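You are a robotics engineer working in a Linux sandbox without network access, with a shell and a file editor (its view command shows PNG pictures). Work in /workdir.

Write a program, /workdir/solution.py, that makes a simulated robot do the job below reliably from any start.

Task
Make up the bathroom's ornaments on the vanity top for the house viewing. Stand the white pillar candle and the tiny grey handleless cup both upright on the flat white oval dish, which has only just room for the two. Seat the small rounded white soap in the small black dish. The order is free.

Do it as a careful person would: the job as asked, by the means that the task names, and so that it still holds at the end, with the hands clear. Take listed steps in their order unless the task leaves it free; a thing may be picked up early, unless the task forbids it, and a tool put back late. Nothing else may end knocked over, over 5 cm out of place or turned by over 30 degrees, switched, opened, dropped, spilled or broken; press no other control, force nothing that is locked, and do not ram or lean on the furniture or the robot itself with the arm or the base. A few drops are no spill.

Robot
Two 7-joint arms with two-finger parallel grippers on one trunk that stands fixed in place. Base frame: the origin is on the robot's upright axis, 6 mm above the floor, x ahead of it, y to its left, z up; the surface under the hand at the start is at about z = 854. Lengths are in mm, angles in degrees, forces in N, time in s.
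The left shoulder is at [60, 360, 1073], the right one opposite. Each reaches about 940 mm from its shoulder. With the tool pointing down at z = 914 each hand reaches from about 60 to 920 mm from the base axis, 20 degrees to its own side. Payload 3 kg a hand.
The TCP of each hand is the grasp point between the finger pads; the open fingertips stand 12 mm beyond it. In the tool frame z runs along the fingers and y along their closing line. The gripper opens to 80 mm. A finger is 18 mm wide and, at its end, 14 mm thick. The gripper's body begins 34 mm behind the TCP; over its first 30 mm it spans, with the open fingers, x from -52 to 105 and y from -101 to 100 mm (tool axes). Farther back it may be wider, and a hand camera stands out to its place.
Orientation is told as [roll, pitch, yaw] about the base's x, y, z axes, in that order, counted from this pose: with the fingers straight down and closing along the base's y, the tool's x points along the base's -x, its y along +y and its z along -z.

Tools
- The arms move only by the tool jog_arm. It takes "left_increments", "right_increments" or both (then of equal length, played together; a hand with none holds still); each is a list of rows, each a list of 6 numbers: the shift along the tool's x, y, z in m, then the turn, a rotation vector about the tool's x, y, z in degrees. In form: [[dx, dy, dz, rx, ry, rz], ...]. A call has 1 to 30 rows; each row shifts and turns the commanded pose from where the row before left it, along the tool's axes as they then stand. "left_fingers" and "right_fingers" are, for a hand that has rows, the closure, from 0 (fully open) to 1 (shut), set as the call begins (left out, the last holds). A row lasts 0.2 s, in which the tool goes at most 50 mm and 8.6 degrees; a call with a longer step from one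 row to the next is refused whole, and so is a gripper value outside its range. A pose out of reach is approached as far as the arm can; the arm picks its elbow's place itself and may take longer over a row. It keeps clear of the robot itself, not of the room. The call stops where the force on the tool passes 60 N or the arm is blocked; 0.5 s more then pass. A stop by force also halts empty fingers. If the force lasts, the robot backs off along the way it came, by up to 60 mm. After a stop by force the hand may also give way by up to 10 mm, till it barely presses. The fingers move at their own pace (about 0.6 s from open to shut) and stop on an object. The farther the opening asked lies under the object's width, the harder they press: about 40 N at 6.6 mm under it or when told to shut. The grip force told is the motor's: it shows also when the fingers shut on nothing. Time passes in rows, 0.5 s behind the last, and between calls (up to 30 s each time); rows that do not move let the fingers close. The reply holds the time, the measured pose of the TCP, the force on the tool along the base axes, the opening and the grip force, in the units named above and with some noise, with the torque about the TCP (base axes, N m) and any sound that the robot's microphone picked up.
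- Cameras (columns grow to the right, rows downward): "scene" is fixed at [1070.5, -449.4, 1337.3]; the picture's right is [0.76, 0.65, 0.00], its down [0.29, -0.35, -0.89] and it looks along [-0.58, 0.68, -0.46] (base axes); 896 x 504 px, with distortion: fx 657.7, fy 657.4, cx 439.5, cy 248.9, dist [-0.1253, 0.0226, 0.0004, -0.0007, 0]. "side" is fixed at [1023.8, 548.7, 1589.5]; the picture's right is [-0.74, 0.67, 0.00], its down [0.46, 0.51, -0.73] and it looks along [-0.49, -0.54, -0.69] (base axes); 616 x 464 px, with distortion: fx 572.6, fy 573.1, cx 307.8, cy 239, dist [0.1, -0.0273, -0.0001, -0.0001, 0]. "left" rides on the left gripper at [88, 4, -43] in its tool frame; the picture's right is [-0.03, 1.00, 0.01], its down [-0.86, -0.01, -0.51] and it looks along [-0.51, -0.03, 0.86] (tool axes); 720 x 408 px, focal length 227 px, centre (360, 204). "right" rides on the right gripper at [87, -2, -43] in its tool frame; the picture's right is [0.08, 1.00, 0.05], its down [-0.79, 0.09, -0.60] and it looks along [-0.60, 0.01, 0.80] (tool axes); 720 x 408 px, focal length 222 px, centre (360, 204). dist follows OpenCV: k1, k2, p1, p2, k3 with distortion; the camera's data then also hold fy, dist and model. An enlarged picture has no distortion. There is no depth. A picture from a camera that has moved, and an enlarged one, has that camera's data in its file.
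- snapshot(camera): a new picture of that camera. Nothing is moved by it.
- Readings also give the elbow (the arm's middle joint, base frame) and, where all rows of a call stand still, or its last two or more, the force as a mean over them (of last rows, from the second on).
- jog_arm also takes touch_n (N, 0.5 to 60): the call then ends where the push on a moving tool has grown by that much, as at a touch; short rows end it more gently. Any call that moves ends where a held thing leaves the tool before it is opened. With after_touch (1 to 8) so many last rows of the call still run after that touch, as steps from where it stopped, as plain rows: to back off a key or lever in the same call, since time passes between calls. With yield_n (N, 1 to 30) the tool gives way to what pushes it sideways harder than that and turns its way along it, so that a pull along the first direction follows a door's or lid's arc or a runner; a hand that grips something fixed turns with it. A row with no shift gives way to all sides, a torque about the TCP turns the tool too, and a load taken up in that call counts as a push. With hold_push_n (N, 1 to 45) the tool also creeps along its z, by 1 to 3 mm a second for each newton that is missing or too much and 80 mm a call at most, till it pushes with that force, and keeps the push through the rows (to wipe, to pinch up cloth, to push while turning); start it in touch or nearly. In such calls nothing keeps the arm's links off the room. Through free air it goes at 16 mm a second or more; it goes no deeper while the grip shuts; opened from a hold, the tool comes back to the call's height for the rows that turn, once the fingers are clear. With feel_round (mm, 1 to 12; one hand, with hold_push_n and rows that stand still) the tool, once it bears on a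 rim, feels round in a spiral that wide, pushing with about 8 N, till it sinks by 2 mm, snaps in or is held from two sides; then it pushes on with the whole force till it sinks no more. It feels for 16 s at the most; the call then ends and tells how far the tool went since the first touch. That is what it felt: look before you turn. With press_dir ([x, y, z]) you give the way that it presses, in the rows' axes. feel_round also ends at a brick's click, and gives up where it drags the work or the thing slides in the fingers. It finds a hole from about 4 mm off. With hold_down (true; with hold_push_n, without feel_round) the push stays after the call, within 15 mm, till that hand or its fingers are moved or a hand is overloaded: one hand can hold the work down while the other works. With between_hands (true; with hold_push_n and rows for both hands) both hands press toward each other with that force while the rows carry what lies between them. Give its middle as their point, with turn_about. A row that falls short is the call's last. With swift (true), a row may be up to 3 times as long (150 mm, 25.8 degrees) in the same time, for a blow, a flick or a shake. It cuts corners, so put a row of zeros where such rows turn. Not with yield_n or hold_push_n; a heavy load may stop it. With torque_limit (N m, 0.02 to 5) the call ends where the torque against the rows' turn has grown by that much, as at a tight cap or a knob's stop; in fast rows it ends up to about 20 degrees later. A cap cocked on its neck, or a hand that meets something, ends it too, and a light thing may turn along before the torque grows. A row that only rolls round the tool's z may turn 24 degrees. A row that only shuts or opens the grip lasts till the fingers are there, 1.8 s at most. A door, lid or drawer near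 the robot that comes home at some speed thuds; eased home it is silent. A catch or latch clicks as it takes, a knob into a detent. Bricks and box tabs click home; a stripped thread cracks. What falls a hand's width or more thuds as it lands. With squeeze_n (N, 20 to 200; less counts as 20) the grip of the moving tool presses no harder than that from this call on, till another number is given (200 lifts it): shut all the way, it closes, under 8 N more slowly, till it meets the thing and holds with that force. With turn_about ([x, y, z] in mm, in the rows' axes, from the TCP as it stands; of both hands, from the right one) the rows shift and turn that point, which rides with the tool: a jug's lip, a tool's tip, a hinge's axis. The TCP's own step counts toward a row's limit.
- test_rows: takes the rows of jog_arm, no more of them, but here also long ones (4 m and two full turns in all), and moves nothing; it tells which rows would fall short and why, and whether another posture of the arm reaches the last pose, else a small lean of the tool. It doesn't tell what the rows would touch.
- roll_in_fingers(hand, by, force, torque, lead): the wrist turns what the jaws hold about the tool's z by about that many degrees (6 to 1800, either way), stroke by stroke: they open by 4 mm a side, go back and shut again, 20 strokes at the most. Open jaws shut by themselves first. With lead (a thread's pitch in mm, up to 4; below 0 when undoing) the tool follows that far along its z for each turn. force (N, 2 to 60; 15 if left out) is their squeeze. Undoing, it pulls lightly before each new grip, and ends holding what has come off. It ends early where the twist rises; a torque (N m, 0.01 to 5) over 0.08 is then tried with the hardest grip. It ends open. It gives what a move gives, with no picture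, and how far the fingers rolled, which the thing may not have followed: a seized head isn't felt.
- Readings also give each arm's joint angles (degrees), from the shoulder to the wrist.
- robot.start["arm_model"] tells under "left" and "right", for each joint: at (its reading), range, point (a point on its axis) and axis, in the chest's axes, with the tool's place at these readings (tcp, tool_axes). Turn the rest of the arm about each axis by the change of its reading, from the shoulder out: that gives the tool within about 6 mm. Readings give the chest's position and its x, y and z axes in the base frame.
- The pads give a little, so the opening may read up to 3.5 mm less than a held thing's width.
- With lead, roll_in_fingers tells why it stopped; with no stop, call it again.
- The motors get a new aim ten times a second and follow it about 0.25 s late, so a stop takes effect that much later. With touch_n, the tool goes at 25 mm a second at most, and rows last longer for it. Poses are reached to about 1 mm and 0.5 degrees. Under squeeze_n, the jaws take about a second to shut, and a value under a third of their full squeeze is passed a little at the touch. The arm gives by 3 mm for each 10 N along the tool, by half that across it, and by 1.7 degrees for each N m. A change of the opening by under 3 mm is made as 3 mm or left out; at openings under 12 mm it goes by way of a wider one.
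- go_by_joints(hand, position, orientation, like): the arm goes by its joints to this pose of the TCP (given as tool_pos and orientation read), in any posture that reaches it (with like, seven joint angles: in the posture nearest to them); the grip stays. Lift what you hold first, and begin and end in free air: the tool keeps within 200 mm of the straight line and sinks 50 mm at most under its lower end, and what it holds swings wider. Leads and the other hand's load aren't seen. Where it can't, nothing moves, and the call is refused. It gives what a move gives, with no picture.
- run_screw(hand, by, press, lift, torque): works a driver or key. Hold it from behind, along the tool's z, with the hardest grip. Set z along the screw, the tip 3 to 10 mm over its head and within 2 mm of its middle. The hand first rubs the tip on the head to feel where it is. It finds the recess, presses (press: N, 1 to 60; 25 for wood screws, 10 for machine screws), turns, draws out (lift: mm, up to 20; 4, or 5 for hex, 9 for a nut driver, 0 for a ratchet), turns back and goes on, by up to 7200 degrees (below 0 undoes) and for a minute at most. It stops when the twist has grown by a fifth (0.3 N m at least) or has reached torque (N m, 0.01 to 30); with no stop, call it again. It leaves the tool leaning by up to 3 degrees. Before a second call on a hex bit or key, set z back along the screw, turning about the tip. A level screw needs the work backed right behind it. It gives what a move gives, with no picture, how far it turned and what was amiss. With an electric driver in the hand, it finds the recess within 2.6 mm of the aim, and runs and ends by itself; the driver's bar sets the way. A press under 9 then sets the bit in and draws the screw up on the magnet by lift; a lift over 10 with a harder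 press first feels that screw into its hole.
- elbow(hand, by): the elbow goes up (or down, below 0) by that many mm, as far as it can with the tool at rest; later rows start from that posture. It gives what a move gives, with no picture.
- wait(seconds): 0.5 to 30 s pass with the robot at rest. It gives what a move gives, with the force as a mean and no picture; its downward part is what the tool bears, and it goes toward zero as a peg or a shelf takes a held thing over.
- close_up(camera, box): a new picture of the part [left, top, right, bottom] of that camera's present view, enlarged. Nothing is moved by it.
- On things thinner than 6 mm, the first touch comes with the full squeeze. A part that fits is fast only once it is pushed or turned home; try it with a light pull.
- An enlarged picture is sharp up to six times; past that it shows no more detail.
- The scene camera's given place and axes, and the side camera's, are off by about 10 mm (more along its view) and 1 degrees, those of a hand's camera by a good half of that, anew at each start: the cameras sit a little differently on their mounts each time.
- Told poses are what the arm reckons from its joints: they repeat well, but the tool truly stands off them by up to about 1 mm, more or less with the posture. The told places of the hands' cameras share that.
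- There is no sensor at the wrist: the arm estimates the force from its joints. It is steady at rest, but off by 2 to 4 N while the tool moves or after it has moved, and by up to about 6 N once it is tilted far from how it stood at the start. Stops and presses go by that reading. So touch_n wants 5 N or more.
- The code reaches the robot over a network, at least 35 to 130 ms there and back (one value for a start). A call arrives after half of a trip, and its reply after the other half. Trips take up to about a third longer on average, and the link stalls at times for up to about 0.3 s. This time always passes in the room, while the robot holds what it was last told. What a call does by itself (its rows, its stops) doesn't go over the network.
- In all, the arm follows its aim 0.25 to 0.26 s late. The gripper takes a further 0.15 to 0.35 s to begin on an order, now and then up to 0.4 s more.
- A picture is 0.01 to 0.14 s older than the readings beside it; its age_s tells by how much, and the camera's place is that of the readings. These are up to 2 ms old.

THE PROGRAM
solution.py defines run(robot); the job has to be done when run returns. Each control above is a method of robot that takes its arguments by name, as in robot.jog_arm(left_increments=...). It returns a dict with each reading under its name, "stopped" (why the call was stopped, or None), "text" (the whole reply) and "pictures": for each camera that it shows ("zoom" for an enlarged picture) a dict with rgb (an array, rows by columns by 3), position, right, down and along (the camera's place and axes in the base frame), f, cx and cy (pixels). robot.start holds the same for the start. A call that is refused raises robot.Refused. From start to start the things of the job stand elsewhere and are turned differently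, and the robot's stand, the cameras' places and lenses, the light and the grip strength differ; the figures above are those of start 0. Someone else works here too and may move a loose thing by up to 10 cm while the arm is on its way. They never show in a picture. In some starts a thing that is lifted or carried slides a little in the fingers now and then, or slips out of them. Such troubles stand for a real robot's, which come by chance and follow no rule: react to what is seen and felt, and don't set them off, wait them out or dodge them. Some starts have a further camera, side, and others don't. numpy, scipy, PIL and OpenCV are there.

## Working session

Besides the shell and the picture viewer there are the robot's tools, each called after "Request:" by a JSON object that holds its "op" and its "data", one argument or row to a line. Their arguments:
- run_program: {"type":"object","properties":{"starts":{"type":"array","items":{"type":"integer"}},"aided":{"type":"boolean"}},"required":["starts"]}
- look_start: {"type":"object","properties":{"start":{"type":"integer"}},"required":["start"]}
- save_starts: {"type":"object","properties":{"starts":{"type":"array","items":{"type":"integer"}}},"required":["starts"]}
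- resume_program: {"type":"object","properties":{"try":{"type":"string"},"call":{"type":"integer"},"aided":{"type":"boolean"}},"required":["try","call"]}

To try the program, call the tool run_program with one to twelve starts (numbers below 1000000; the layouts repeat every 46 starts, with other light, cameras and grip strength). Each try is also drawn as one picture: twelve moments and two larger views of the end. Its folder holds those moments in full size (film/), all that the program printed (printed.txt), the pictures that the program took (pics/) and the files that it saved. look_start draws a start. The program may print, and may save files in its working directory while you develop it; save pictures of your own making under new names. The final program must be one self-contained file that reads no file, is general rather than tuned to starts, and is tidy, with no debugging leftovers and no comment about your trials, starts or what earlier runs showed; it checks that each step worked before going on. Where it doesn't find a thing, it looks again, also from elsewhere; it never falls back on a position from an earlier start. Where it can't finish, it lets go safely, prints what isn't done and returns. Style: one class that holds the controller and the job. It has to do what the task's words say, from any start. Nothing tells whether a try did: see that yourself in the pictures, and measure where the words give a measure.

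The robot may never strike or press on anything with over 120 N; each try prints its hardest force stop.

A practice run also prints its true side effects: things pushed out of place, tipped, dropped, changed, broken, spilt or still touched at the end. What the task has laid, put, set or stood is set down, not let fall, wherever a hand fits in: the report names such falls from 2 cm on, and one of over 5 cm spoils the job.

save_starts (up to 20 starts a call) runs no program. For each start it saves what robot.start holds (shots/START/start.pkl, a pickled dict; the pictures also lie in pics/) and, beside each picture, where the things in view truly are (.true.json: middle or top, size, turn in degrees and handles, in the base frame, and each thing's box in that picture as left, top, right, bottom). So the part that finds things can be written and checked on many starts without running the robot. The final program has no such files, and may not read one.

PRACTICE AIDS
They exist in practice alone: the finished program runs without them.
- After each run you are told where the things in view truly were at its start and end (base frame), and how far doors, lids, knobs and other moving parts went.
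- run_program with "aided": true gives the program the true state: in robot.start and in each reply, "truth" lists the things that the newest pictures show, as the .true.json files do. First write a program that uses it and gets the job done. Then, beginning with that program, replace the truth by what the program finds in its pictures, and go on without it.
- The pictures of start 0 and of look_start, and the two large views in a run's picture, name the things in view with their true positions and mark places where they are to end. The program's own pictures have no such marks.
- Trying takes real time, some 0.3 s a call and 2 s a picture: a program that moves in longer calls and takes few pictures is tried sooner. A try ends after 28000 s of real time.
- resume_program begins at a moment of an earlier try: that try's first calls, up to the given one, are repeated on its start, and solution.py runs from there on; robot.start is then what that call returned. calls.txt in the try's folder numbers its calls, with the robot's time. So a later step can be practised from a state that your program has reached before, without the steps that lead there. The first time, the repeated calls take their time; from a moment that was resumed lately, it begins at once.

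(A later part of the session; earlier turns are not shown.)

```bash
cd /workdir && cat src/c_see.py
```

```text
    # ---- Pictures and the map of the top ----

    def photograph(self, hand, rows=2):
        """A view of the hand's camera, stitched from threefold enlargements."""
        total = np.zeros((396 * rows + 12, 2112, 3), np.float32)
        weight = np.zeros((*total.shape[:2], 1), np.float32)
        fade = np.outer(*(np.minimum(np.minimum(np.arange(n), np.arange(n)[::-1]) + 0.5, 24)
                          for n in (408, 720)))[..., None].astype(np.float32)
        pictures = []
        for top, left in product(range(0, 132 * rows, 132), (232, 0, 464)):
            reply = self.robot.close_up(camera=hand, box=[left + 8, top, left + 248, top + 136])
            pictures.append(reply["pictures"]["zoom"])
            tile = pictures[-1]["rgb"].astype(np.float32) + 1
            part = np.s_[3 * top:3 * top + 408, 3 * left:3 * left + 720]
            shared = weight[part][..., 0] > 0
            if shared.any():
                tile *= np.median(total[part][shared] / weight[part][shared] / tile[shared], axis=0)
            total[part] += tile * fade
            weight[part] += fade
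        first, colour = pictures[0], total / weight
        eye = np.mean([p["position"] for p in pictures], axis=0)
        axes = np.mean([np.c_[p["right"], p["down"], p["along"]] for p in pictures], axis=0)
        lens = np.array([[first["f"], 0, first["cx"] + 695.5], [0, first["f"], first["cy"] - 0.5],
                         [0, 0, 1]])
        view = SimpleNamespace(hand=hand, told=(eye, Rotation.from_matrix(axes).as_matrix()),
                               lens=lens, shade=np.log(colour.mean(axis=2) + 8),
                               colour=np.log(cv2.pyrDown(cv2.pyrDown(colour)) + 8), bare=None)
        self.correct(view, self.mount[hand])
        return view

    @staticmethod
    def correct(view, error):
        """Apply a shift and a turn, in the camera's own axes, to its told place."""
        eye, axes = view.told
        view.eye, view.axes = eye + axes @ error[:3], axes @ turn(error[3:])

    @staticmethod
    def pixels(view, points):
        """Columns and rows of points in a view, and which of them lie in the picture."""
        rays = (points - view.eye) @ view.axes @ view.lens.T
        at = (rays[..., :2] / np.maximum(rays[..., 2:], 1e-3)).astype(np.float32)
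        limit = np.array(view.shade.shape[::-1], np.float32) - 1
        return np.clip(at, 0, limit), ((at > 0) & (at < limit)).all(axis=-1) & (rays[..., 2] > 1)

    def texture(self, view, height=0.0):
        """The view's fine detail laid onto the map at a height, and the cells that it covers."""
        corner = np.r_[MAP_ORIGIN, self.top + height] - view.eye
        warp = view.lens @ view.axes.T @ np.c_[(0, 1, 0), (1, 0, 0), corner]
        shade = blur(view.shade, 0.35 * view.lens[0, 0] / -corner[2])
        flat = cv2.warpPerspective(shade, warp, MAP_SHAPE[::-1],
                                   flags=cv2.INTER_LINEAR | cv2.WARP_INVERSE_MAP)
        rows, columns = np.ogrid[:MAP_SHAPE[0], :MAP_SHAPE[1]]
        ahead = warp[2, 0] * columns + warp[2, 1] * rows + warp[2, 2] > 0
        steep = np.hypot(rows + corner[0], columns + corner[1]) < -2.2 * corner[2]
        covered = cv2.erode(((flat > 1) & ahead & steep).astype(np.uint8), disc(2)) > 0
        detail = np.clip(flat - cv2.medianBlur(cv2.medianBlur(flat, 5), 5), -0.12, 0.06) * covered
        return (detail - blur(detail, 2.5)) * covered, covered

    def matches(self, first, second, reach, step, half=20):
        """Pairs of points on the top at which two textures show the same patch."""
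        pairs = []
        edge = half + reach
        for row, column in product(*(range(edge, n - edge, step) for n in MAP_SHAPE)):
            patch = first[row - half:row + half + 1, column - half:column + half + 1]
            area = second[row - edge:row + edge + 1, column - edge:column + edge + 1]
            if (patch == 0).mean() > 0.1 or second[row, column] == 0:
                continue
            score = cv2.matchTemplate(np.clip(area, -0.03, 0.03) + 1e-3,
                                      np.clip(patch, -0.03, 0.03), cv2.TM_CCORR_NORMED)
            _, best, _, (j, i) = cv2.minMaxLoc(score)
            if best < 0.35 or not (0 < i < 2 * reach and 0 < j < 2 * reach):
                continue
            fine = [(a - c) / (2 * (a - 2 * b + c) - 1e-9)
                    for a, b, c in (score[i - 1:i + 2, j], score[i, j - 1:j + 2])]
            score[max(i - 3, 0):i + 4, max(j - 3, 0):j + 4] = 0
            if score.max() < 0.5 * best:
                point = np.r_[MAP_ORIGIN + (row, column), self.top]
                pairs.append((point, point + (i + fine[0] - reach, j + fine[1] - reach, 0)))
        return np.reshape(pairs, (-1, 2, 3))

    @staticmethod
    def adjust(gaps, spreads):
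        """The unknowns, of the given usual sizes, that close most of the gaps (n by 2, mm)."""
        values = np.zeros(len(spreads))
        for tolerance in (100, 8, 3, 1, 0.5, 0.3, 0.3):
            gap = gaps(values)
            trust = np.repeat(3 / (1 + (gap ** 2).sum(axis=1) / tolerance ** 2), 2)
            slopes = np.array([(gaps(values + step) - gap).ravel() * 1e3 * trust
                               for step in np.eye(len(values)) * 1e-3])
            values -= np.linalg.solve(slopes @ slopes.T + np.diag(spreads ** -2.0),
                                      slopes @ (gap.ravel() * trust) + values / spreads ** 2)
        return values

    def calibrate(self, views, reach):
        """Find the cameras' mounting errors and the top's height from overlapping views."""
        textures = [self.texture(view)[0] for view in views]
        owners, rays = [], []
        for pair in combinations(range(len(views)), 2):
            if np.linalg.norm(views[pair[0]].eye - views[pair[1]].eye) < 450:
                for points in self.matches(textures[pair[0]], textures[pair[1]], reach, 80):
                    owners.append(pair)
                    rays.append([(p - views[k].eye) @ views[k].axes for k, p in zip(pair, points)])
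        if len(rays) < 40:
            raise RuntimeError("the top's pattern cannot be made out")
        owners, rays = np.array(owners), np.array(rays)
        hands = [list(SIDE).index(view.hand) for view in views]

        def gaps(values):
            errors = values[1:].reshape(-1, 6)
            for view, error in zip(views, errors[hands] + errors[2:]):
                self.correct(view, error)
            eyes = np.array([view.eye for view in views])[owners]
            sights = np.einsum("nkij,nkj->nki", np.array([v.axes for v in views])[owners], rays)
            hits = eyes + sights * (self.top + values[0] - eyes[..., 2:]) / sights[..., 2:]
            return hits[:, 0, :2] - hits[:, 1, :2]

        values = self.adjust(gaps, np.r_[30, np.repeat([6, 0.6] * 2 + [0.5, 0.06] * len(views), 3)])
        gaps(values)
        self.top += values[0]
        self.mount = dict(zip(SIDE, values[1:13].reshape(2, 6)))

    def register(self, view):
        """Take the arm's small error of the moment out of a view by matching it to the map."""
        total, weight = self.pattern[0]
        pairs = self.matches(self.texture(view)[0], total / (weight + 0.2), 6, 30)
        if len(pairs) < 8:
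            return
        rays = (pairs[:, 0] - view.eye) @ view.axes

        def gaps(error):
            self.correct(view, self.mount[view.hand] + error)
            return self.shadow(view, view.eye + rays @ view.axes.T) - pairs[:, 1, :2]

        gaps(self.adjust(gaps, np.repeat([0.5, 0.06], 3)))

    def shadow(self, view, points):
        """Where the sight lines through points meet the top."""
        sights = points - view.eye
        drop = np.minimum(sights[..., 2:], -1e-3)
        return view.eye[:2] + sights[..., :2] * (self.top - view.eye[2]) / drop

    def mark_bare(self, views):
        """Mark in each view where it shows the pattern that the others show there too."""
        for layer, height in enumerate(LAYERS):
            textures, covered = zip(*(self.texture(view, height) for view in views))
            window = 3.0 if layer else 2.0
            weights = [c / (1 + (blur(t * t, window) / 0.025 ** 2) ** 2)
                       for t, c in zip(textures, covered)]
            for last in (False, False, False, True):
                total = self.pattern[layer][0] + sum(w * t for w, t in zip(weights, textures))
                weight = self.pattern[layer][1] + sum(weights)
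                if last:
                    break
                for k, own in enumerate(textures):
                    others = (total - weights[k] * own) / (weight - weights[k] + 0.2)
                    likeness = (2 * blur(own * others, window)
                                / (blur(own * own + others * others, window) + 6e-5))
                    weights[k] = np.clip((likeness - 0.2) / 0.4, 0, 1) * covered[k]
            self.pattern[layer] = total, weight
            for view, agreed, cells in zip(views, weights, covered):
                bare = cv2.morphologyEx((blur(agreed, window - 1) > 0.45).astype(np.uint8),
                                        cv2.MORPH_OPEN, disc(14 if layer else 3))
                _, labels, sizes, _ = cv2.connectedComponentsWithStats(bare)
                bare &= sizes[labels, cv2.CC_STAT_AREA] > 400
                if layer:
                    cloth = self.section(view, bare, height, 1, 0)
                    view.bare |= (cv2.morphologyEx(view.bare | cloth, cv2.MORPH_CLOSE, disc(7))
                                  & cv2.dilate(cloth, disc(14)))
                else:
                    view.bare, view.covered = bare, cells.astype(np.uint8)

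    def section(self, view, image, height, cell, way=cv2.WARP_INVERSE_MAP):
        """Carry a map along the view's sight lines from the top up to a height, or back."""
        ratio = 1 / max(1 - height / (view.eye[2] - self.top), 1e-3)
        row, column = (view.eye[:2] - MAP_ORIGIN - (cell - 1) / 2) / cell * (1 - ratio)
        return cv2.warpAffine(image, np.array([[ratio, 0, column], [0, ratio, row]]),
                              image.shape[1::-1], flags=cv2.INTER_LINEAR | way)

    def carve(self, views, ceiling):
        """For each voxel: how many views see bare top through it, and how many look through it."""
        heights = range(0, ceiling, VOXEL)
        counts = np.zeros((len(heights), *(n // VOXEL for n in MAP_SHAPE), 2), np.float32)
        for view in views:
            masks = np.dstack([view.bare & view.covered, view.covered]).astype(np.float32)
            masks = cv2.resize(masks, counts.shape[2:0:-1], interpolation=cv2.INTER_AREA)
            for level, height in enumerate(heights):
                counts[level] += self.section(view, masks, height, VOXEL)
        return counts[..., 0], counts[..., 1]

    def voxels(self, points):
        """Level, row and column of points, as fractions."""
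        return np.roll(points - np.r_[MAP_ORIGIN + (VOXEL - 1) / 2, self.top], 1, axis=-1) / VOXEL

    def cells(self):
        """The points of the top under the voxels."""
        rows, columns = np.mgrid[:MAP_SHAPE[0]:VOXEL, :MAP_SHAPE[1]:VOXEL] + (VOXEL - 1) / 2
        return np.dstack([rows, columns, 0 * rows]) + np.r_[MAP_ORIGIN, self.top]

    def map_obstacles(self, free, seen):
        """Keep the distance from all that stands on the top and is no part of the job."""
        solid = free < 0.55 + 0.08 * seen
        bare = cv2.morphologyEx((free[0] > 1.5).astype(np.uint8), cv2.MORPH_OPEN, disc(4))
        worktop = cv2.fillConvexPoly(np.zeros_like(bare), cv2.convexHull(cv2.findNonZero(bare)), 1)
        others = cv2.erode(worktop, disc(2)) > 0
        for thing in self.things.values():
            own = distance_to(thing, self.cells() + UP * (middle(thing)[2] - self.top)) < 9
            others &= ~own
            bare |= own
        self.elbow_room = cv2.distanceTransform(bare, cv2.DIST_L2, 5) * VOXEL
        levels = np.arange(len(solid) + 16)[:, None, None]
        heights = (np.cumprod(solid[2:], axis=0).sum(axis=0) * others).astype(np.uint8)
        heights = cv2.morphologyEx(heights, cv2.MORPH_OPEN, disc(1))
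        standing = (levels[:len(solid)] < heights + 2) & (heights > 0)
        overhanging = solid & others & (seen > 2.5)
        overhanging &= levels[:len(solid)] < cv2.dilate(heights, disc(14))
        body = ndimage.binary_propagation(standing, mask=standing | overhanging)
        heights = (body * (levels[:len(solid)] + 1)).max(axis=0)
        x, y, _ = np.moveaxis(self.cells(), -1, 0)
        heights[(worktop == 0) & ((x > 700) | (np.abs(y) > 660))] = len(solid)
        self.room = (ndimage.distance_transform_edt(levels >= heights) * VOXEL).astype(np.float32)

    # ---- Finding the things ----

    def profiles(self, thing, view, offsets):
        """Signed edge strength and bareness along lines across the thing's outline in a view."""
        points, normals = outline(thing, view.eye)
        lines = points[:, None] + offsets[:, None] * normals[:, None]
        at, inside = self.pixels(view, lines)
        shade = cv2.remap(view.shade, at, None, cv2.INTER_LINEAR)
        step = offsets[1] - offsets[0]
        slope = ndimage.gaussian_filter(shade, (1.5, 0.35 / step), (0, 1),
                                        mode=("wrap", "nearest")) / step
        usable = inside[:, np.abs(offsets) < 4].all(axis=1)
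        bare, on_top = np.zeros_like(shade), np.zeros_like(usable)
        if view.bare is not None:
            cells = (self.shadow(view, lines) - MAP_ORIGIN)[..., ::-1].astype(np.float32)
            bare = cv2.remap(view.bare, cells, None, cv2.INTER_NEAREST).astype(np.float32)
            on_top = cv2.remap(view.covered, cells, None, cv2.INTER_NEAREST).all(axis=1)
        for other in list(self.things.values()) + ([self.held()] if self.hold else []):
            if other.name != thing.name and np.linalg.norm(other.foot - thing.foot) < 200:
                on_top &= ~covers(other, view.eye, lines[:, -1])
                nearer = (middle(other) - points) @ unit(middle(other) - view.eye) < 0
                if "dish" in thing.name or "dish" not in other.name:
                    usable &= ~(covers(other, view.eye, points) & nearer)
        return SimpleNamespace(points=points, normals=normals, edge=slope / (np.abs(slope) + 0.05),
                               bare=bare, usable=usable, on_top=on_top & usable)

    def gather(self, thing, views, offsets):
        """The usable profiles of all views together."""
        parts = [vars(self.profiles(thing, view, offsets)) for view in views]
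        return SimpleNamespace(**{key: np.concatenate([p[key][p["usable"]] for p in parts])
                                  for key in parts[0]})

    def fit(self, thing, views, freedom, widths=(5, 4, 3, 2, 1.3, 0.9, 0.9)):
        """Move a thing onto its outlines.

        Each row of freedom is one way in which it may change, by a usual amount:
        a shift (3), a turn about its middle (3, radians) and a growth (across, along).
        """
        offsets = np.arange(-10, 10.1, 0.25)
        spent = np.zeros(len(freedom))
        for width in widths:
            seen = self.gather(thing, views, offsets)
            border = ndimage.gaussian_filter1d(seen.bare, 8, axis=1, order=1, mode="nearest") * 20
            # The white dish's rim is mostly brighter than what lies beyond it; a shadow is not.
            edge = np.maximum(-seen.edge, 0 if thing.name == "oval dish" else seen.edge)
            evidence = np.exp(7 * edge + 2.5 * border * seen.on_top[:, None])
            belief = evidence * np.exp(-0.5 * (offsets / width) ** 2)
            belief /= belief.sum(axis=1, keepdims=True)
            shift = belief @ offsets
            trust = 0.1 * (belief * edge).sum(axis=1) / (belief @ offsets ** 2 - shift ** 2 + 0.5)
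            centre = middle(thing)
            growth = ((seen.points - thing.foot) @ thing.axes) * (seen.normals @ thing.axes)
            slopes = np.c_[seen.normals, np.cross(seen.points - centre, seen.normals),
                           growth[:, :2].sum(axis=1), growth[:, 2]] @ freedom.T
            amount = np.linalg.solve(slopes.T * trust @ slopes + np.eye(len(freedom)),
                                     slopes.T @ (trust * shift) - spent)
            spent += amount
            step = amount @ freedom
            spin = turn(np.degrees(step[3:6]))
            thing = changed(thing, foot=centre + step[:3] + spin @ (thing.foot - centre),
                            axes=spin @ thing.axes, scale=thing.scale * (1 + step[6:]))
        return self.judge(thing, views)

    def judge(self, thing, views):
        """Score a thing: an edge along its outline, bare top outside of it and none inside."""
        offsets = np.arange(-8, 8.1, 0.25)
        seen = self.gather(thing, views, offsets)
        bare = seen.bare[seen.on_top]
        edge = np.abs(seen.edge[:, np.abs(offsets) <= 1.5]).max(axis=1).sum() / (len(seen.edge) + 4)
        clear = bare[:, offsets > 5].max(axis=1)
        upper = clear[seen.normals[seen.on_top, 2] > 0.35]
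        around = clear.sum() / (len(bare) + 10)
        outside = (around + (upper.sum() + 5 * around) / (len(upper) + 5)) / 2
        inside = bare[:, offsets < -6].mean(axis=1).sum() / (len(bare) + 10)
        return changed(thing, edge=edge, outside=outside, inside=inside,
                       score=edge + outside - 5 * inside)

    def tone(self, thing, views):
        """Log brightness and tint of the thing's upper face against the bare top around it."""
        ring = surface(thing, 12)[-12:]
        centre = ring.mean(axis=0)
        face = centre + 0.6 * (ring - centre)
        around = np.r_[middle(thing)[:2], self.top] + (extent(thing)[0] + 25) * turn(
            np.outer(np.arange(0, 360, 15), UP))[:, 0]
        rows, columns = np.clip(around[:, :2] - MAP_ORIGIN, 0, np.subtract(MAP_SHAPE, 1)).astype(int).T
        ratios = []
        for view in views:
            colours = []
            for points in (face, around[view.bare[rows, columns] > 0]):
                at, inside = self.pixels(view, points)
                at = (at[inside] / 4).astype(int)
                colours.append(view.colour[at[:, 1], at[:, 0]])
            if min(map(len, colours)) > 4:
                ratios.append(np.median(colours[0], axis=0) - np.median(colours[1], axis=0))
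        ratio = np.median(ratios, axis=0) if ratios else np.zeros(3)
        return ratio.mean(), np.ptp(ratio)

    def candidates(self, models, free, seen, allowed, count):
        """The places where one of the models best fills the space that no view saw through."""
        share = np.pad(free / (seen + 0.1), ((0, 0), (20, 20), (20, 20)))
        scores = []
        for model in models:
            skin = surface(model, 12)
            away = unit(skin - middle(model))
            score = np.zeros(free.shape[1:], np.float32)
            for points, worth in ((skin + 9 * away, 1), (skin - 6 * away, -2),
                                  ((skin + 2 * middle(model)) / 3, -2)):
                for row, column, level in np.round(points / VOXEL).astype(int) + (20, 20, 0):
                    score += worth / len(skin) * share[max(level, 0), row:row + score.shape[0],
                                                       column:column + score.shape[1]]
            scores.append(score)
        best, cells = np.max(scores, axis=0) * allowed, self.cells()
        peaks = np.argwhere((best == ndimage.maximum_filter(best, 9)) & (best > 0.1))
        peaks = sorted(map(tuple, peaks), key=lambda peak: -best[peak])[:count]
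        chosen = [models[np.argmax([score[peak] for score in scores])] for peak in peaks]
        return [changed(model, foot=model.foot + cells[peak]) for model, peak in zip(chosen, peaks)]
```

```bash
cd /workdir && cat src/d_job.py
```

```text
    def looks_right(self, thing, views):
        brightness, tint = self.tone(thing, views)
        if np.abs(thing.scale - 1).max() > 0.2:
            return False
        if thing.name == "black dish" or (thing.name == "cup" and not is_lying(thing)):
            return brightness < -0.4 and tint < 0.45
        return brightness > -0.5 - is_lying(thing) and tint < 0.2

    def measure(self, thing, views):
        """Fit a thing of known size, which may stand on a dish or lean on its rim."""
        if "dish" in thing.name:
            return self.fit(thing, views, SLIDING)
        if thing.name == "soap":
            return self.fit(thing, views, LEVEL)
        thing = self.fit(self.fit(thing, views, ANYHOW), views, ANYHOW)
        if lean(thing) > 3:
            return thing
        return self.fit(changed(thing, axes=np.eye(3)), views, LEVEL, (1.3, 0.9, 0.9))

    def search(self, name, views, free, seen):
        """The good matches for a thing anywhere on the top, standing or else fallen over."""
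        model = make_thing(name, (0, 0, 0), np.eye(3), self.sizes.get(name, (1, 1)))
        a, b, height = extent(model)
        yaws = [turn(UP * yaw) for yaw in range(0, 180, 15)]
        stances = [[changed(model, axes=axes) for axes in (yaws if a > b else yaws[:1])]]
        if name in ("candle", "cup"):
            rings = SHAPES[name][0]
            taper = np.degrees((rings[2][1] - rings[1][1]) / height)
            for way in (1, -1):
                tipped = [axes @ turn((0, way * (90 - taper), 0)) for axes in yaws]
                stances.append([changed(model, axes=axes,
                                        foot=UP * rings[1][1] - axes[:, 2] * (1, 1, 0) * height / 2)
                                for axes in tipped])
        allowed = self.cells()[..., 0] < 1020
        for other in self.things.values():
            if "dish" not in other.name and "dish" not in name:
                allowed &= distance_to(other, self.cells() + UP * 20) > 0
        found = [self.fit(candidate, views, SLIDING if name in self.sizes else UNMEASURED)
                 for models in stances
                 for candidate in self.candidates(models, free, seen, allowed, 4)]
        if name in self.sizes:
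            found = [self.measure(thing, views)
                     for thing in sorted(found, key=lambda thing: thing.score)[-3:]]
        return [thing for thing in found if thing.score > 1.2 and self.looks_right(thing, views)]

    def survey(self, shift):
        """Look at the top from all round; find the things and map the rest."""
        views = []
        for row in SURVEY:
            for right, left in zip(row, row[::-1]):
                goals = {hand: np.array([x - abs(shift), -SIDE[hand] * (y - shift), SURVEY_Z,
                                         -SIDE[hand] * yaw, tilt])
                         for hand, (x, y, yaw, tilt) in (("left", left), ("right", right))}
                self.glide(goals, 5)
                views += [self.photograph(hand) for hand in SIDE]
        self.take_stock(views)

    def take_stock(self, views):
        if self.pattern is None:
            self.calibrate(views, 45)
        self.calibrate(views, 6)
        self.pattern = [(0, 0) for _ in LAYERS]
        self.mark_bare(views)
        free, seen = self.carve(views, TALLEST)
        for name, thing in list(self.things.items()):
            found = self.measure(thing, views)
            stayed = np.linalg.norm(middle(found) - middle(thing)) < 8 and found.score > 1.2
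            self.note(name, found if stayed else None)
        for _ in range(2):  # once a thing is known, those that it partly hides are found better
            matches = [thing for name in SHAPES if name not in self.things
                       for thing in self.search(name, views, free, seen)]
            for thing in sorted(matches, key=lambda thing: -thing.score):
                if not any(exclude(thing, other) for other in self.things.values()):
                    self.note(thing.name, thing)
        self.map_obstacles(free, seen)

    def note(self, name, thing):
        self.things.pop(name, None)
        if thing:
            self.things[name] = thing
            self.sizes[name] = thing.scale

    def look(self, hand):
        view = self.photograph(hand, 3)
        self.register(view)
        self.mark_bare([view])
        return view

    def confirm(self, thing, view):
        """Check that a view shows a thing's outline about where it is thought to be."""
        tries = self.judge(thing, [view]), self.fit(thing, [view], 0.3 * SLIDING, (2, 1.3, 0.9))
        if max(found.edge for found in tries) < 0.52:
            raise RuntimeError(f"the {thing.name} is not where it should be")

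    # ---- Planning ----

    def risk(self, hand, poses, opening, things, target=None, load=None):
        """A cost for each pose that grows as the robot nears anything; infinite where it can't be.

        The fingers, but not the rest of the hand, may touch the target.
        """
        overreach, able, arm = self.posture(hand, poses)
        cost = np.where(able & (overreach < 1), (np.maximum(overreach + 25, 0) / 10) ** 2, np.inf)
        ok = np.isfinite(cost)
        balls = np.vstack([HAND_BALLS * (1, SIDE[hand], 1, 1), finger_balls(opening)])
        if load:
            balls = np.vstack([balls, np.pad(surface(load, 8), ((0, 0), (0, 1)))])
        centres = poses[ok, None, :3] + balls[:, :3] @ frames(poses)[ok].transpose(0, 2, 1)
        centres = np.concatenate([centres, arm[ok]], axis=1)
        radii = np.r_[balls[:, 3], ARM_BALLS[:, 4]]
        room = ndimage.map_coordinates(self.room, np.moveaxis(self.voxels(centres), -1, 0),
                                       order=1, mode="nearest")
        parked = np.linalg.norm(centres[..., :2] - (PARK[0], -SIDE[hand] * PARK[1]), axis=-1) - 120
        gaps = [(room - radii - 2) / 2, 2 * (centres[..., 2] - self.top - radii),
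                np.maximum(parked, SURVEY_Z - 20 - centres[..., 2]) - radii]
        gaps += [distance_to(thing, centres) - radii for thing in things if thing is not target]
        if target:
            gaps.append((distance_to(target, centres) - radii)[:, :len(HAND_BALLS)])
        for gap in gaps:
            gap = gap.min(axis=1)
            cost[ok] += np.where(gap > 1, 20 * np.exp(-np.maximum(gap, 0) / 3.5), np.inf)
        return cost

    def clearing(self, things):
        """For each cell of the top, the distance from the nearest thing, obstacle or edge."""
        points = self.cells() + UP * 8
        return np.min([self.elbow_room] + [distance_to(thing, points) for thing in things], axis=0)

    def free_spots(self, room, near, count):
        """Roomy points of the top, well apart and not far from a given one."""
        cells = self.cells()
        worth = np.minimum(room, 110) - 0.2 * np.linalg.norm(cells[..., :2] - near, axis=-1)
        worth[room < 45] = -np.inf
        spots = []
        while len(spots) < count and np.isfinite(worth.max()):
            spots.append(cells[np.unravel_index(worth.argmax(), worth.shape)])
            worth[np.linalg.norm(cells - spots[-1], axis=-1) < 90] = -np.inf
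        return spots

    def poses_at(self, hand, point, yaws, tilt):
        """Poses at a point for every turn of the wrist that gives one of the yaws, modulo 180."""
        yaws = np.add.outer(np.mod(yaws, 180), (-360, -180, 0, 180)).ravel()
        rolls = SIDE[hand] * (yaws - self.bearing(hand, point))
        return np.array([(*point, yaw, tilt)
                         for yaw in yaws[(rolls > ROLL_RANGE[0] - 30) & (rolls < ROLL_RANGE[1] + 30)]])

    def grasps(self, hand, thing, others):
        """For each way to hold a thing: the height of the grip on it, the tilt at which it then
        stands upright, and the poses with their costs."""
        a, b, height = extent(thing)
        lying = is_lying(thing)
        axis = thing.axes[:, 2] if lying else UP
        lengthwise = thing.axes[:, 2 if lying else 0]
        heading = np.degrees(np.arctan2(lengthwise[1], lengthwise[0]))
        ways = []
        for share, tilt in product(GRIP_HEIGHTS[thing.name][lying], TILTS[lying]):
            point = middle(thing) + thing.axes[:, 2] * (share - 0.5) * height + UP * 3 * lying
            poses = self.poses_at(hand, point, heading + np.arange(0, 1 if lying else 180, 15), tilt)
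            costs = self.risk(hand, poses, 2 * a + APPROACH_GAP, others, thing)
            costs += (tilt / 25) ** 2 + 4 * (share - GRIP_HEIGHTS[thing.name][lying][0])
            askew = np.radians(poses[:, 3] - heading)
            costs += (a > b) * (1.5 * np.abs(np.sin(2 * askew)) + np.abs(np.sin(askew)))
            held = axis @ frames(poses)
            uprights = np.round(np.degrees(np.arctan2(held[:, 0], -held[:, 2])))
            for upright in np.unique(uprights[np.isfinite(costs)]):
                chosen = (uprights == upright) & np.isfinite(costs)
                ways.append((share * height, upright, poses[chosen], costs[chosen]))
        return ways

    def placings(self, hand, thing, point, tilt, others):
        """The poses at which a thing can be let go with the tool at a point, and their costs."""
        poses = self.poses_at(hand, point, np.arange(0, 180, 10), tilt)
        return poses, self.risk(hand, poses, 2 * extent(thing)[0] + RELEASE_GAP, others,
                                self.things.get(HOMES[thing.name]))

    def plan_standing(self, thing, foot, others):
        """The cheapest way for one hand to stand a thing on the foot point."""
        best = NO_MOVE
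        for hand in SIDE:
            for height, upright, grasps, grasp_costs in self.grasps(hand, thing, others):
                tilt = np.clip(upright, *STANDING_TILTS)
                if abs(tilt - upright) > SAFE_LEAN or grasp_costs.min() >= best.cost:
                    continue
                places, costs = self.placings(hand, thing, foot + UP * height, tilt, others)
                costs = (np.add.outer(grasp_costs, costs) + abs(tilt - upright) / 5
                         + np.abs(np.subtract.outer(grasps[:, 3], places[:, 3])) / 200)
                if costs.min() < best.cost:
                    best = changed(NO_MOVE, cost=costs.min(), name=thing.name, hand=hand, foot=foot,
                                   grasp=grasps[costs.min(axis=1).argmin()])
        return best

    def plan_righting(self, thing, spots, others):
        """Stand a fallen thing on a free spot, or first lay it there in a better direction."""
        best = cheapest(self.plan_standing(thing, spot, others) for spot in spots)
        for hand in SIDE:
            ways = self.grasps(hand, thing, others)
            if not ways or best.cost < 2.5 * RELAY_COST:
                continue
            _, _, grasps, costs = min(ways, key=lambda way: way[3].min())
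            grasp, spent = grasps[costs.argmin()], costs.min() + RELAY_COST
            for spot in spots[:3]:
                places = self.placings(hand, thing, np.r_[spot[:2], grasp[2]], grasp[4], others)
                for place, cost in list(zip(*places))[::3]:
                    if spent + cost < best.cost:
                        laid = moved(thing, (grasp[:3], frames(grasp)), (place[:3], frames(place)))
                        cost += spent + self.plan_standing(laid, spot, others).cost
                        best = cheapest([best, changed(NO_MOVE, cost=cost, name=thing.name,
                                                       hand=hand, grasp=grasp, place=place)])
        return best

    def plan_thing(self, thing, others):
        """The next move of a thing: home, or to a spot from where it can be taken better."""
        spots = self.free_spots(self.clearing(others), (640, 0), 5)
        if is_lying(thing):
            return self.plan_righting(thing, spots, others)
        home = self.home(thing.name)
        best = changed(self.plan_standing(thing, home, others), final=True)
        for spot in spots:
            if best.cost > RELAY_COST:
                first = self.plan_standing(thing, spot, others)
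                onward = self.plan_standing(changed(thing, foot=spot, axes=np.eye(3)), home, others)
                best = cheapest([best, changed(first, cost=first.cost + RELAY_COST + onward.cost)])
        return best

    def plan_next(self, names):
        """The first move of the cheapest order, which also settles the candle's end of its dish."""
        options = []
        for end in self.open_ends():
            self.candle_end, plans = end, {}
            for order in permutations(names):
                moves = []
                for count, name in enumerate(order):
                    done = frozenset(order[:count])
                    if (name, done) not in plans:
                        others = [changed(thing, foot=self.home(other), axes=np.eye(3))
                                  if other in done else thing
                                  for other, thing in self.things.items() if other != name]
                        plans[name, done] = self.plan_thing(self.things[name], others)
                    moves.append(plans[name, done])
                if np.isfinite(moves[0].cost):
                    options.append(changed(moves[0], cost=sum(min(m.cost, 1000) for m in moves)))
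        return cheapest(options)

    def travel(self, hand, goal):
        """Go to a pose by the best way through a lattice: high up if empty, else low over bare top."""
        start, load = self.pose(hand), self.hold and self.hold.thing
        across = unit(np.r_[start[1] - goal[1], goal[0] - start[0], 0, 0, 0])
        levels = np.arange(min(start[2], goal[2]), SURVEY_Z + (80 if load else 10), 20)
        poses = (np.linspace(start, goal, steps_between(start, raised(goal, start[2] - goal[2]), 20) + 1)
                 [:, None, None] + np.arange(-260, 261, 20)[:, None, None] * across).repeat(len(levels), 2)
        poses[..., 2] = levels
        costs = np.reshape([self.risk(hand, stage.reshape(-1, 5), self.opening(hand),
                                      self.things.values(), load=load) for stage in poses],
                           poses.shape[:3])
        if load:
            beneath = ndimage.map_coordinates(self.clearing(self.things.values()), np.moveaxis(
                self.voxels(poses[..., :3])[..., 1:], -1, 0), order=1)
            costs += (levels - levels[0]) / 10 + 3 * np.exp(-np.maximum(beneath, 0) / 30)
        else:
            costs += np.clip(self.top + 200 - levels, 0, None) / 50
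        ends = [(stage, poses.shape[1] // 2, np.abs(levels - pose[2]).argmin())
                for stage, pose in ((0, start), (len(poses) - 1, goal))]
        costs[ends[0][:2]] = np.minimum(costs[ends[0][:2]], 100)
        costs[ends[1]] = 0
        nodes = shortest_way(costs, *ends)
        if not nodes:
            raise RuntimeError(f"there is no clear way for the {hand} hand")
        corners = [start] + [poses[node] for node in nodes[1:-1]] + [goal]
        self.follow({hand: polyline(corners, 15 if load else 36)}, 4)

    # ---- The job ----

    def in_dish(self, name):
        """A thing's foot in the axes of its dish."""
        dish = self.things[HOMES[name]]
        return (self.things[name].foot - dish.foot) @ dish.axes

    def open_ends(self):
        """The ends of the oval dish (1, -1) that the candle may still take."""
        for name, way in (("candle", 1), ("cup", -1)):
            if self.seated(name):
                return [way * np.sign(self.in_dish(name)[0])]
        return [1, -1]

    def home(self, name):
        """The point of its dish's floor on which a thing is to stand."""
        dish = self.things[HOMES[name]]
        along = self.candle_end * SEATS[name] * extent(dish)[0]
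        return dish.foot + dish.axes @ (along, 0, DISH_FLOOR)

    def seated(self, name):
        if name not in self.things or HOMES[name] not in self.things:
            return False
        along, across, _ = self.in_dish(name)
        seat = abs(SEATS[name]) * extent(self.things[HOMES[name]])[0]
        return np.hypot(abs(along) - seat, across) < PLAY[name] and lean(self.things[name]) < 3

    def held(self):
        """The held thing in the base frame."""
        return moved(self.hold.thing, BASE, self.tool(self.hold.hand))

    def allow_for_slide(self, view):
        """Follow a held thing that has swung between the pads; a plain sinking is left to touch."""
        thing, (position, axes) = self.held(), self.tool(self.hold.hand)
        freedom = np.zeros((5, 8))
        freedom[:3, :3] = axes[:, 0], axes[:, 1], 6 * UP
        freedom[3, :6] = 0.12 * np.r_[np.cross(axes[:, 1], middle(thing) - position), axes[:, 1]]
        freedom[4, 6] = 0.01
        found = self.fit(thing, [view], freedom)
        sideways = np.cross(found.foot - thing.foot, thing.axes[:, 2]) @ axes[:, 1]
        if thing.name != "soap" and found.edge > 0.55 and abs(sideways) > 2.3:
            found = moved(self.fit(found, [view], freedom), (position, axes), BASE)
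            found.foot[1] = self.hold.thing.foot[1]
            self.hold.thing = changed(found, scale=thing.scale)

    def pick(self, move):
        hand, thing = move.hand, self.things[move.name]
        a, b, height = extent(thing)
        self.park(*(other for other in SIDE if other != hand))
        self.set_fingers(hand, 2 * a + APPROACH_GAP)
        self.travel(hand, raised(move.grasp, HOVER))
        self.confirm(thing, self.look(hand))
        self.go(hand, move.grasp, 5, touch_n=12)
        self.confirm(thing, self.look(hand))
        self.set_fingers(hand, 0)
        if not min(2 * b, height) - 9 < self.opening(hand) < 2 * a + 4:
            self.set_fingers(hand, self.opening(hand) + RELEASE_GAP)
            raise RuntimeError(f"the fingers missed the {thing.name}")
        gripped = moved(self.things.pop(thing.name), self.tool(hand), BASE)
        gripped.foot[1] -= middle(gripped)[1]
        self.hold = SimpleNamespace(hand=hand, thing=gripped, grasp=move.grasp)
        self.go(hand, raised(move.grasp, LIFT), 8)

    def pose_to_stand(self, foot, yaw):
        """The pose of the tool at which the held thing stands on the foot point."""
        thing = self.hold.thing
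        upright = np.degrees(np.arctan2(thing.axes[0, 2], -thing.axes[2, 2]))
        pose = np.r_[foot, yaw, np.clip(upright, *STANDING_TILTS)]
        pose[:3] -= frames(pose) @ thing.foot
        return pose

    def best_placing(self, points, tilt):
        """The best pose for letting go of the held thing with the tool at one of the points."""
        hand, now = self.hold.hand, self.pose(self.hold.hand)
        poses, costs = map(np.concatenate, zip(*(
            self.placings(hand, self.hold.thing, point, tilt, self.things.values())
            for point in points)))
        costs += np.linalg.norm(poses - now, axis=1) / 200
        if np.isinf(costs.min()):
            raise RuntimeError(f"there is no room to set the {self.hold.thing.name} down")
        return poses[costs.argmin()]

    def lower(self, pose):
        """Sink toward a pose, and a little beyond, till the held thing is felt to stand."""
        hand = self.hold.hand
        for _ in range(6):
            height = self.pose(hand)[2] - pose[2]
            levels = np.r_[np.arange(height - 4, 12, -8), np.arange(min(height - 1, 10), -10, -1.5)]
            if len(levels) == 0:
                break
            touched = self.jog({hand: np.array([raised(pose, z) for z in levels[:30]])}, touch_n=5)
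            self.check_grip()
            reached = self.pose(hand)[2] - pose[2]
            if touched and (reached < 1.5 or height - reached < 0.7):
                return True
        return False

    def release(self):
        hand, thing, self.hold = self.hold.hand, self.held(), None
        self.set_fingers(hand, 2 * extent(thing)[0] + RELEASE_GAP)
        self.go(hand, raised(self.pose(hand), HOVER), 10, rest=4)
        return thing

    def put_down(self, pose):
        """Leave the held thing at a pose in the stance in which it was found."""
        self.travel(self.hold.hand, raised(pose, LIFT))
        self.lower(pose)
        return self.release()

    def stand(self, move):
        """Stand the held thing on the move's foot point."""
        rough = self.pose_to_stand(move.foot, 0)
        yaw = self.best_placing([np.r_[move.foot[:2], rough[2]]], rough[4])[3]
        self.travel(move.hand, raised(self.pose_to_stand(move.foot, yaw), LIFT))
        view = self.look(move.hand)
        self.allow_for_slide(view)
        if move.final:
            self.confirm(self.things[HOMES[move.name]], view)
        pose = self.pose_to_stand(move.foot, yaw)
        self.go(move.hand, raised(pose, LIFT - 3), 8, rest=3)
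        if not self.lower(pose):
            raise RuntimeError(f"the {move.name} found nothing to stand on")
        thing = self.release()
        heading = np.degrees(np.arctan2(thing.axes[1, 0], thing.axes[0, 0]))
        return changed(thing, foot=move.foot, axes=turn(UP * heading))

    def transfer(self, move):
        self.pick(move)
        self.things[move.name] = self.stand(move) if move.place is None else self.put_down(move.place)
        self.confirm(self.things[move.name], self.look(move.hand))

    def free_the_hand(self):
        """Set a held thing down on bare top, well away from its dish, or failing that where it is."""
        if not self.hold:
            return
        hand, grasp = self.hold.hand, self.hold.grasp
        from_dish = distance_to(self.things[HOMES[self.hold.thing.name]], self.cells()) - 90
        room = np.minimum(self.clearing(self.things.values()), from_dish)
        spots = self.free_spots(room, self.pose(hand)[:2], 6) or [grasp]
        try:
            self.go(hand, raised(self.pose(hand), max(grasp[2] + LIFT - self.pose(hand)[2], 0)), 8)
            self.put_down(self.best_placing([np.r_[spot[:2], grasp[2]] for spot in spots], grasp[4]))
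        except RuntimeError as trouble:
            print(f"Setting down on the spot: {trouble}.")
            if self.hold:
                self.lower(raised(self.pose(hand), grasp[2] - self.pose(hand)[2]))
                self.release()

    def work(self):
        """Bring things home for as long as all goes as planned; tell whether any could be taken."""
        for count in range(len(HOMES)):
            names = [name for name, dish in HOMES.items()
                     if name in self.things and dish in self.things and not self.seated(name)]
            move = self.plan_next(names) if names else NO_MOVE
            if np.isinf(move.cost):
                return count > 0
            self.transfer(move)
            if not self.seated(move.name):
                break
        return True

    def run(self):
        idle = 0
        for remaining in reversed(range(ROUNDS)):
            try:
                self.free_the_hand()
                self.survey(SURVEY_SHIFTS[idle])
                if all(map(self.seated, HOMES)) or not remaining:
                    break
                idle = 0 if self.work() else idle + 1
                if idle == len(SURVEY_SHIFTS):
                    break
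            except RuntimeError as trouble:
                print(f"Looking again: {trouble}.")
        try:
            self.free_the_hand()
            self.park(*SIDE)
        except RuntimeError as trouble:
            print(f"The hands are not parked: {trouble}.")
        for name, dish in HOMES.items():
            if not self.seated(name):
                missing = [item for item in (name, dish) if item not in self.things]
                print(f"Not done: the {name} is not on the {dish}"
                      + "".join(f"; the {item} was not found" for item in missing) + ".")


def run(robot):
    VanityJob(robot).run()
```

```bash
cd /workdir && cat dev/harness.py dev/chaos1.py dev/build.sh dev/sv.py dev/ed.py dev/rep.py dev/replay.py dev/tr.sh; ls runs; df -h . | tail -1
```

```text
import pickle as _pk, time as _tm
np.set_printoptions(suppress=True, linewidth=220, precision=1)
_N={'oval dish':'oval candle dish','black dish':'small soap dish','candle':'pillar candle','cup':'votive cup','soap':'guest soap'}
_f=[None]
def _L(*a):
    print(*a,file=_f[0],flush=True)
def _d(t):
    if t is None: return 'None'
    return f"{t.name} mid {middle(t)} yaw {np.degrees(np.arctan2(t.axes[1,0],t.axes[0,0])):.0f} lean {lean(t):.1f} sc {t.scale[0]:.2f},{t.scale[1]:.2f} e{t.edge:.2f} o{t.outside:.2f} i{t.inside:.2f}"
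class _Rec:
    def __init__(s,r): s.r=r; s.start=r.start; s.Refused=r.Refused; s.log=[]; s.truth={}; s.job=None; s.up(r.start,False)
    def up(s,rep,say=True):
        for t in rep.get('truth') or []:
            if 'centre' not in t: continue
            if t['name'] not in _N.values():
                s.seen=getattr(s,'seen',{}); k=s.seen.setdefault(t['name'],[])
                if not any(np.linalg.norm(np.subtract(c,t['centre']))<4 for c in k):
                    if k and len(s.log)>118: _L('     T OTHER MOVED',len(s.log),t['name'],k,t['centre'])
                    k.append(t['centre'])
                continue
            o=s.truth.get(t['name']); s.truth[t['name']]=t
            held=s.job and s.job.hold and _N[s.job.hold.thing.name]==t['name']
            if held and 'clock' in rep:
                h=s.job.hold.hand; R=Rotation.from_euler('xyz',rep[h+'_orientation'],degrees=True).as_matrix()@TOOL_DOWN
                _L('     T held',t['name'],(np.array(t['centre'])-rep[h+'_tool_pos'])@R,'tilt',t.get('tilt'),'z',t.get('foot_top_z'),'belief',middle(s.job.hold.thing))
            elif o and not held and (np.linalg.norm(np.subtract(o['centre'],t['centre']))>1.5 or abs(o.get('tilt',0)-t.get('tilt',0))>1):
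                _L('     T MOVED',len(s.log),t['name'],o['centre'],'->',t['centre'],'tilt',t.get('tilt'))
    def __getattr__(s,n):
        def call(**k):
            try: rep=getattr(s.r,n)(**k)
            except s.Refused as e:
                _L('REFUSED',n,e); raise
            s.log.append((n,k,{a:({c:{x:y for x,y in p.items() if x!='rgb'} for c,p in b.items()} if a=='pictures' else b) for a,b in rep.items()}))
            if n=='jog_arm':
                hs=[h for h in SIDE if h+'_increments' in k]
                if len(hs)==1 or rep['stopped']:
                    for h in hs: _L(f"   #{len(s.log)} {rep['clock']} {h[0]} n{len(k[h+'_increments'])}",rep[h+'_tool_pos'],rep[h+'_orientation'],'F',rep[h+'_ft_force'],'gap',rep[h+'_finger_gap'],rep[h+'_grip_force'],(rep['stopped'] or '')[:70],[l for l in rep['text'].split('\n') if not l.startswith(('left','right','chest','clock','stopped'))] or '')
            s.up(rep)
            return rep
        return call
class _Dev(VanityJob):
    def err(s,t):
        u=s.robot.truth.get(_N[t.name]) if t else None
        return f" ERR {middle(t)-u['centre']} tilt {u['tilt']}" if u else ''
    def note(s,name,thing):
        _L('note',name,_d(thing)+s.err(thing)); super().note(name,thing)
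    def looks_right(s,t,views):
        r=super().looks_right(t,views); _L('  cand',_d(t),'tone %.2f %.2f'%s.tone(t,views),r); return r
    def confirm(s,t,view):
        r=max(s.judge(t,[view]),s.fit(t,[view],.3*SLIDING,(2,1.3,.9)),key=lambda x:x.edge)
        _L('  CONFIRM',_d(r),'moved',middle(r)-middle(t),s.err(r)); return super().confirm(t,view)
    def take_stock(s,views):
        t=_tm.process_time(); _L('STOCK at',len(s.robot.log)); super().take_stock(views); _L('top',round(s.top,1),'took',round(_tm.process_time()-t),' '.join(f'{n} {bool(s.seated(n))} {s.in_dish(n)}' for n in HOMES if n in s.things and HOMES[n] in s.things))
    def plan_next(s,names):
        t=_tm.process_time(); m=super().plan_next(names); _L('PLAN',m.name,m.hand,round(m.cost,1),m.grasp,'foot',m.foot,'place',m.place,m.final,'took',round(_tm.process_time()-t)); return m
    def allow_for_slide(s,view):
        b=s.hold.thing; super().allow_for_slide(view)
        if s.hold.thing is not b: _L('  SLIDE',b.foot,'->',s.hold.thing.foot)
    def lower(s,pose):
        r=super().lower(pose); _L('  TOUCH',r,(s.pose(s.hold.hand)-pose)[:3]); return r
    def travel(s,hand,goal):
        s._t=_tm.process_time(); s._tr=True; super().travel(hand,goal)
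    def follow(s,paths,*a,**k):
        if getattr(s,'_tr',0):
            s._tr=False; (h,p),=paths.items()
            _L('  ROUTE','load' if s.hold else 'empty','rows',len(p),'len',round(np.linalg.norm(np.diff(p[:,:3],axis=0),axis=1).sum()),'direct',round(np.linalg.norm(p[0,:3]-p[-1,:3])),'rise',round(p[:,2].max()-max(p[0,2],p[-1,2])),'risk',round(s.risk(h,p,s.opening(h),s.things.values(),load=s.hold and s.hold.thing).max(),1),'took',round(_tm.process_time()-s._t,1))
        super().follow(paths,*a,**k)
_print=print
def _L(*a):
    _print(*a,file=_f[0],flush=True)
def print(*a):
    _L('TROUBLE',*a); _print(*a)
def run(robot):
    _f[0]=open('dev.txt','w')
    r=_Rec(robot); j=r.job=_Dev(r)
    try: j.run()
    finally:
        _pk.dump(({k:v for k,v in robot.start.items() if k!='pictures'},r.log),open('calls.pkl','wb'))

_Base=_Dev
class _Dev(_Base):
    """Topples the candle and the cup once each, to practise the recovery."""
    done=()
    def stand(s,move):
        if move.name in s.done or move.name=='soap': return super().stand(move)
        s.done+=(move.name,)
        rng=np.random.default_rng(int(abs(move.grasp[0])*10)+SEED)
        room=s.clearing(s.things.values())*(s.cells()[...,0]>590)
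        f=rng.uniform(.2,.9); c=s.cells(); d=np.linalg.norm(c[...,:2]-(f*move.foot[:2]+(1-f)*move.grasp[:2]),axis=-1)+1e4*(room<60)
        spot=c[np.unravel_index(d.argmin(),d.shape)]
        P=s.poses_at(move.hand,spot+UP*(56 if move.name=='candle' else 42),np.arange(0,180,10),58)
        k=np.flatnonzero(s.risk(move.hand,P,70,s.things.values())<3)
        if len(k)==0: return super().stand(move)
        p=P[rng.choice(k)]; _L('CHAOS',move.name,p)
        s.travel(move.hand,raised(p,40)); s.go(move.hand,p,8); s.release(); s.robot.wait(seconds=3)
        raise RuntimeError('toppled')
SEED=0
#!/bin/bash
cd /workdir; cat src/a_head.py src/b_move.py src/c_see.py src/d_job.py > dev/sol.py
if [ "$1" = final ]; then cp dev/sol.py solution.py; else cat dev/sol.py dev/harness.py $1 > solution.py; fi
python3 -m py_compile solution.py
"""Rebuild the k-th survey of a run offline with the present code: j,views,truth = survey(run,k)"""
import pickle,glob,os,numpy as np,sys
np.set_printoptions(suppress=True,linewidth=200,precision=2)
exec(compile(open('/workdir/dev/sol.py').read(),'sol.py','exec'))
N={'oval dish':'oval candle dish','black dish':'small soap dish','candle':'pillar candle','cup':'votive cup','soap':'guest soap'}
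def stocks(run): return [int(l.split()[2]) for l in open(f'/workdir/runs/{run}/dev.txt') if l.startswith('STOCK')]
def survey(run,k=0,n=18):
    s,log=pickle.load(open(f'/workdir/runs/{run}/calls.pkl','rb')); end=stocks(run)[k]
    files=sorted(glob.glob(f'/workdir/runs/{run}/pics/*_zoom.png'),key=lambda f:int(os.path.basename(f).split('_')[0]))
    cl=list(zip([e for e in log[:end] if e[0]=='close_up'],files))[-6*n:]; it=iter(cl)
    class R:
        start=s
        def close_up(self,**kw):
            e,f=next(it); return {'pictures':{'zoom':dict(e[2]['pictures']['zoom'],rgb=cv2.imread(f)[...,::-1])}}
    j=VanityJob(R()); views=[j.photograph(cl[6*i][0][1]['camera']) for i in range(n)]
    T={t['name']:t for r in [s]+[e[2] for e in log[:end]] for t in r.get('truth') or []}
    return j,views,T
def prep(j,views):
    j.calibrate(views,45); j.calibrate(views,6); j.pattern=[(0,0) for _ in LAYERS]; j.mark_bare(views); return j.carve(views,TALLEST)
def d(t): return f"{t.name} {middle(t).round(1)} ax {t.axes[:,2]} sc {t.scale} e{t.edge:.2f} o{t.outside:.2f} i{t.inside:.2f}"
def crops(j,views,p,r=70):
    out=[]
    for v in views:
        at,ok=j.pixels(v,np.array(p,float)[None])
        if ok[0]:
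            k=v.lens[0,0]*r/np.linalg.norm(v.eye-p)/90
            im=cv2.warpAffine(np.exp(v.shade),np.array([[k,0,at[0,0]-90*k],[0,k,at[0,1]-90*k]]),(180,180),flags=cv2.WARP_INVERSE_MAP|1)
            out.append(cv2.cvtColor(np.clip(im*220/np.percentile(im,97),0,255).astype(np.uint8),cv2.COLOR_GRAY2BGR))
    return out
def sub(f,a,b,end=None):
    f='/workdir/src/'+f; s=open(f).read()
    assert s.count(a)==1,(f,s.count(a),a[:60])
    i=s.index(a); j=i+len(a) if end is None else (len(s) if end=='EOF' else s.index(end,i+len(a)))
    open(f,'w').write(s[:i]+b+s[j:])
"""rep.py runs... : compact verdict per run from the harness log"""
import sys,pickle,re,numpy as np,os
np.set_printoptions(suppress=True,precision=1)
for run in sorted(sys.argv[1:],key=lambda r:(r.split('_')[0],int(r.split('start')[-1].strip('/')))):
    s,log=pickle.load(open(run+'/calls.pkl','rb')); T={}
    for rep in [s]+[e[2] for e in log]:
        for t in rep.get('truth') or []: T[t['name']]=t
    out=os.path.basename(run)
    for n,d in (('pillar candle','oval candle dish'),('votive cup','oval candle dish'),('guest soap','small soap dish')):
        if n in T:
            a=np.radians(T[d]['yaw']); v=np.subtract(T[n]['centre'],T[d]['centre'])
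            out+=f" {n.split()[1]} ({abs(v[0]*np.cos(a)+v[1]*np.sin(a)):.0f},{-v[0]*np.sin(a)+v[1]*np.cos(a):.0f},{v[2]:.0f}) t{T[n]['tilt']}"
    L=open(run+'/dev.txt').read()
    c=[(float(m[2]),m[1]) for m in re.finditer(r'CONFIRM (\w+) .* e([\d.]+) ',L)]
    r=[(int(m[1]),float(m[2])) for m in re.finditer(r'ROUTE load.* rise (-?\d+) risk (\S+)',L)]
    print(out,'| surveys',L.count('STOCK'),'minconf',min(c,default=0),'rise',[x[0] for x in r],'risk',max([float(x) for x in re.findall(r'ROUTE.* risk (\S+)',L)],default=0),'plan',re.findall(r'PLAN \w+ \w+ (\S+)',L)[:1],'slides',L.count('SLIDE'))
"""Replay a run's recorded replies through the present solution.py (with harness). Stops when the calls diverge in kind."""
import sys,pickle,glob,cv2,os,numpy as np
class End(BaseException): pass
class Fake:
    class Refused(Exception): pass
    def __init__(s,run):
        s.start,log=pickle.load(open(run+'/calls.pkl','rb')); s.it=iter(log); s.files=iter(sorted(glob.glob(os.path.abspath(run)+'/pics/*_zoom.png'),key=lambda f:int(os.path.basename(f).split('_')[0])))
    def __getattr__(s,n):
        def call(**k):
            try: m,kk,rep=next(s.it)
            except StopIteration: raise End('log over')
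            if m!=n: raise End(f'diverged {m} vs {n}')
            if n=='close_up': rep=dict(rep,pictures={'zoom':dict(rep['pictures']['zoom'],rgb=cv2.imread(next(s.files))[...,::-1])})
            return rep
        return call
def load():
    g={'__name__':'sol'}; exec(compile(open('/workdir/solution.py').read(),'solution.py','exec'),g); return g
if __name__=='__main__':
    g=load(); runs=[os.path.abspath(r) for r in sys.argv[1:]]
    os.makedirs('/tmp/rp',exist_ok=True); os.chdir('/tmp/rp')
    for run in runs:
        try: g['run'](Fake(run))
        except End as e: print(run,e)
        print(open('dev.txt').read())
#!/bin/bash
# context before the first N troubles
f=runs/$1/dev.txt; echo "== $1"; grep -v "^note\|  reg" $f | grep -m${3:-1} -B${2:-8} "TROUBLE" | sed 's/ F \[[^]]*\]//; s/ sc [0-9.,]*//' | cut -c1-170
002_start0
004_start1
004_start12
004_start17
004_start3
004_start4
004_start7
005_start2
005_start3
006_start2
006_start3
006_start5
007_start0
007_start1
007_start4
007_start6
007_start7
007_start8
008_start0
008_start2
008_start4
008_start6
008_start8
008_start9
009_start10
009_start11
009_start12
009_start13
009_start14
009_start15
010_start16
010_start17
010_start18
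010_start19
/dev/vda        252G  9.8G   72G  12% /
```

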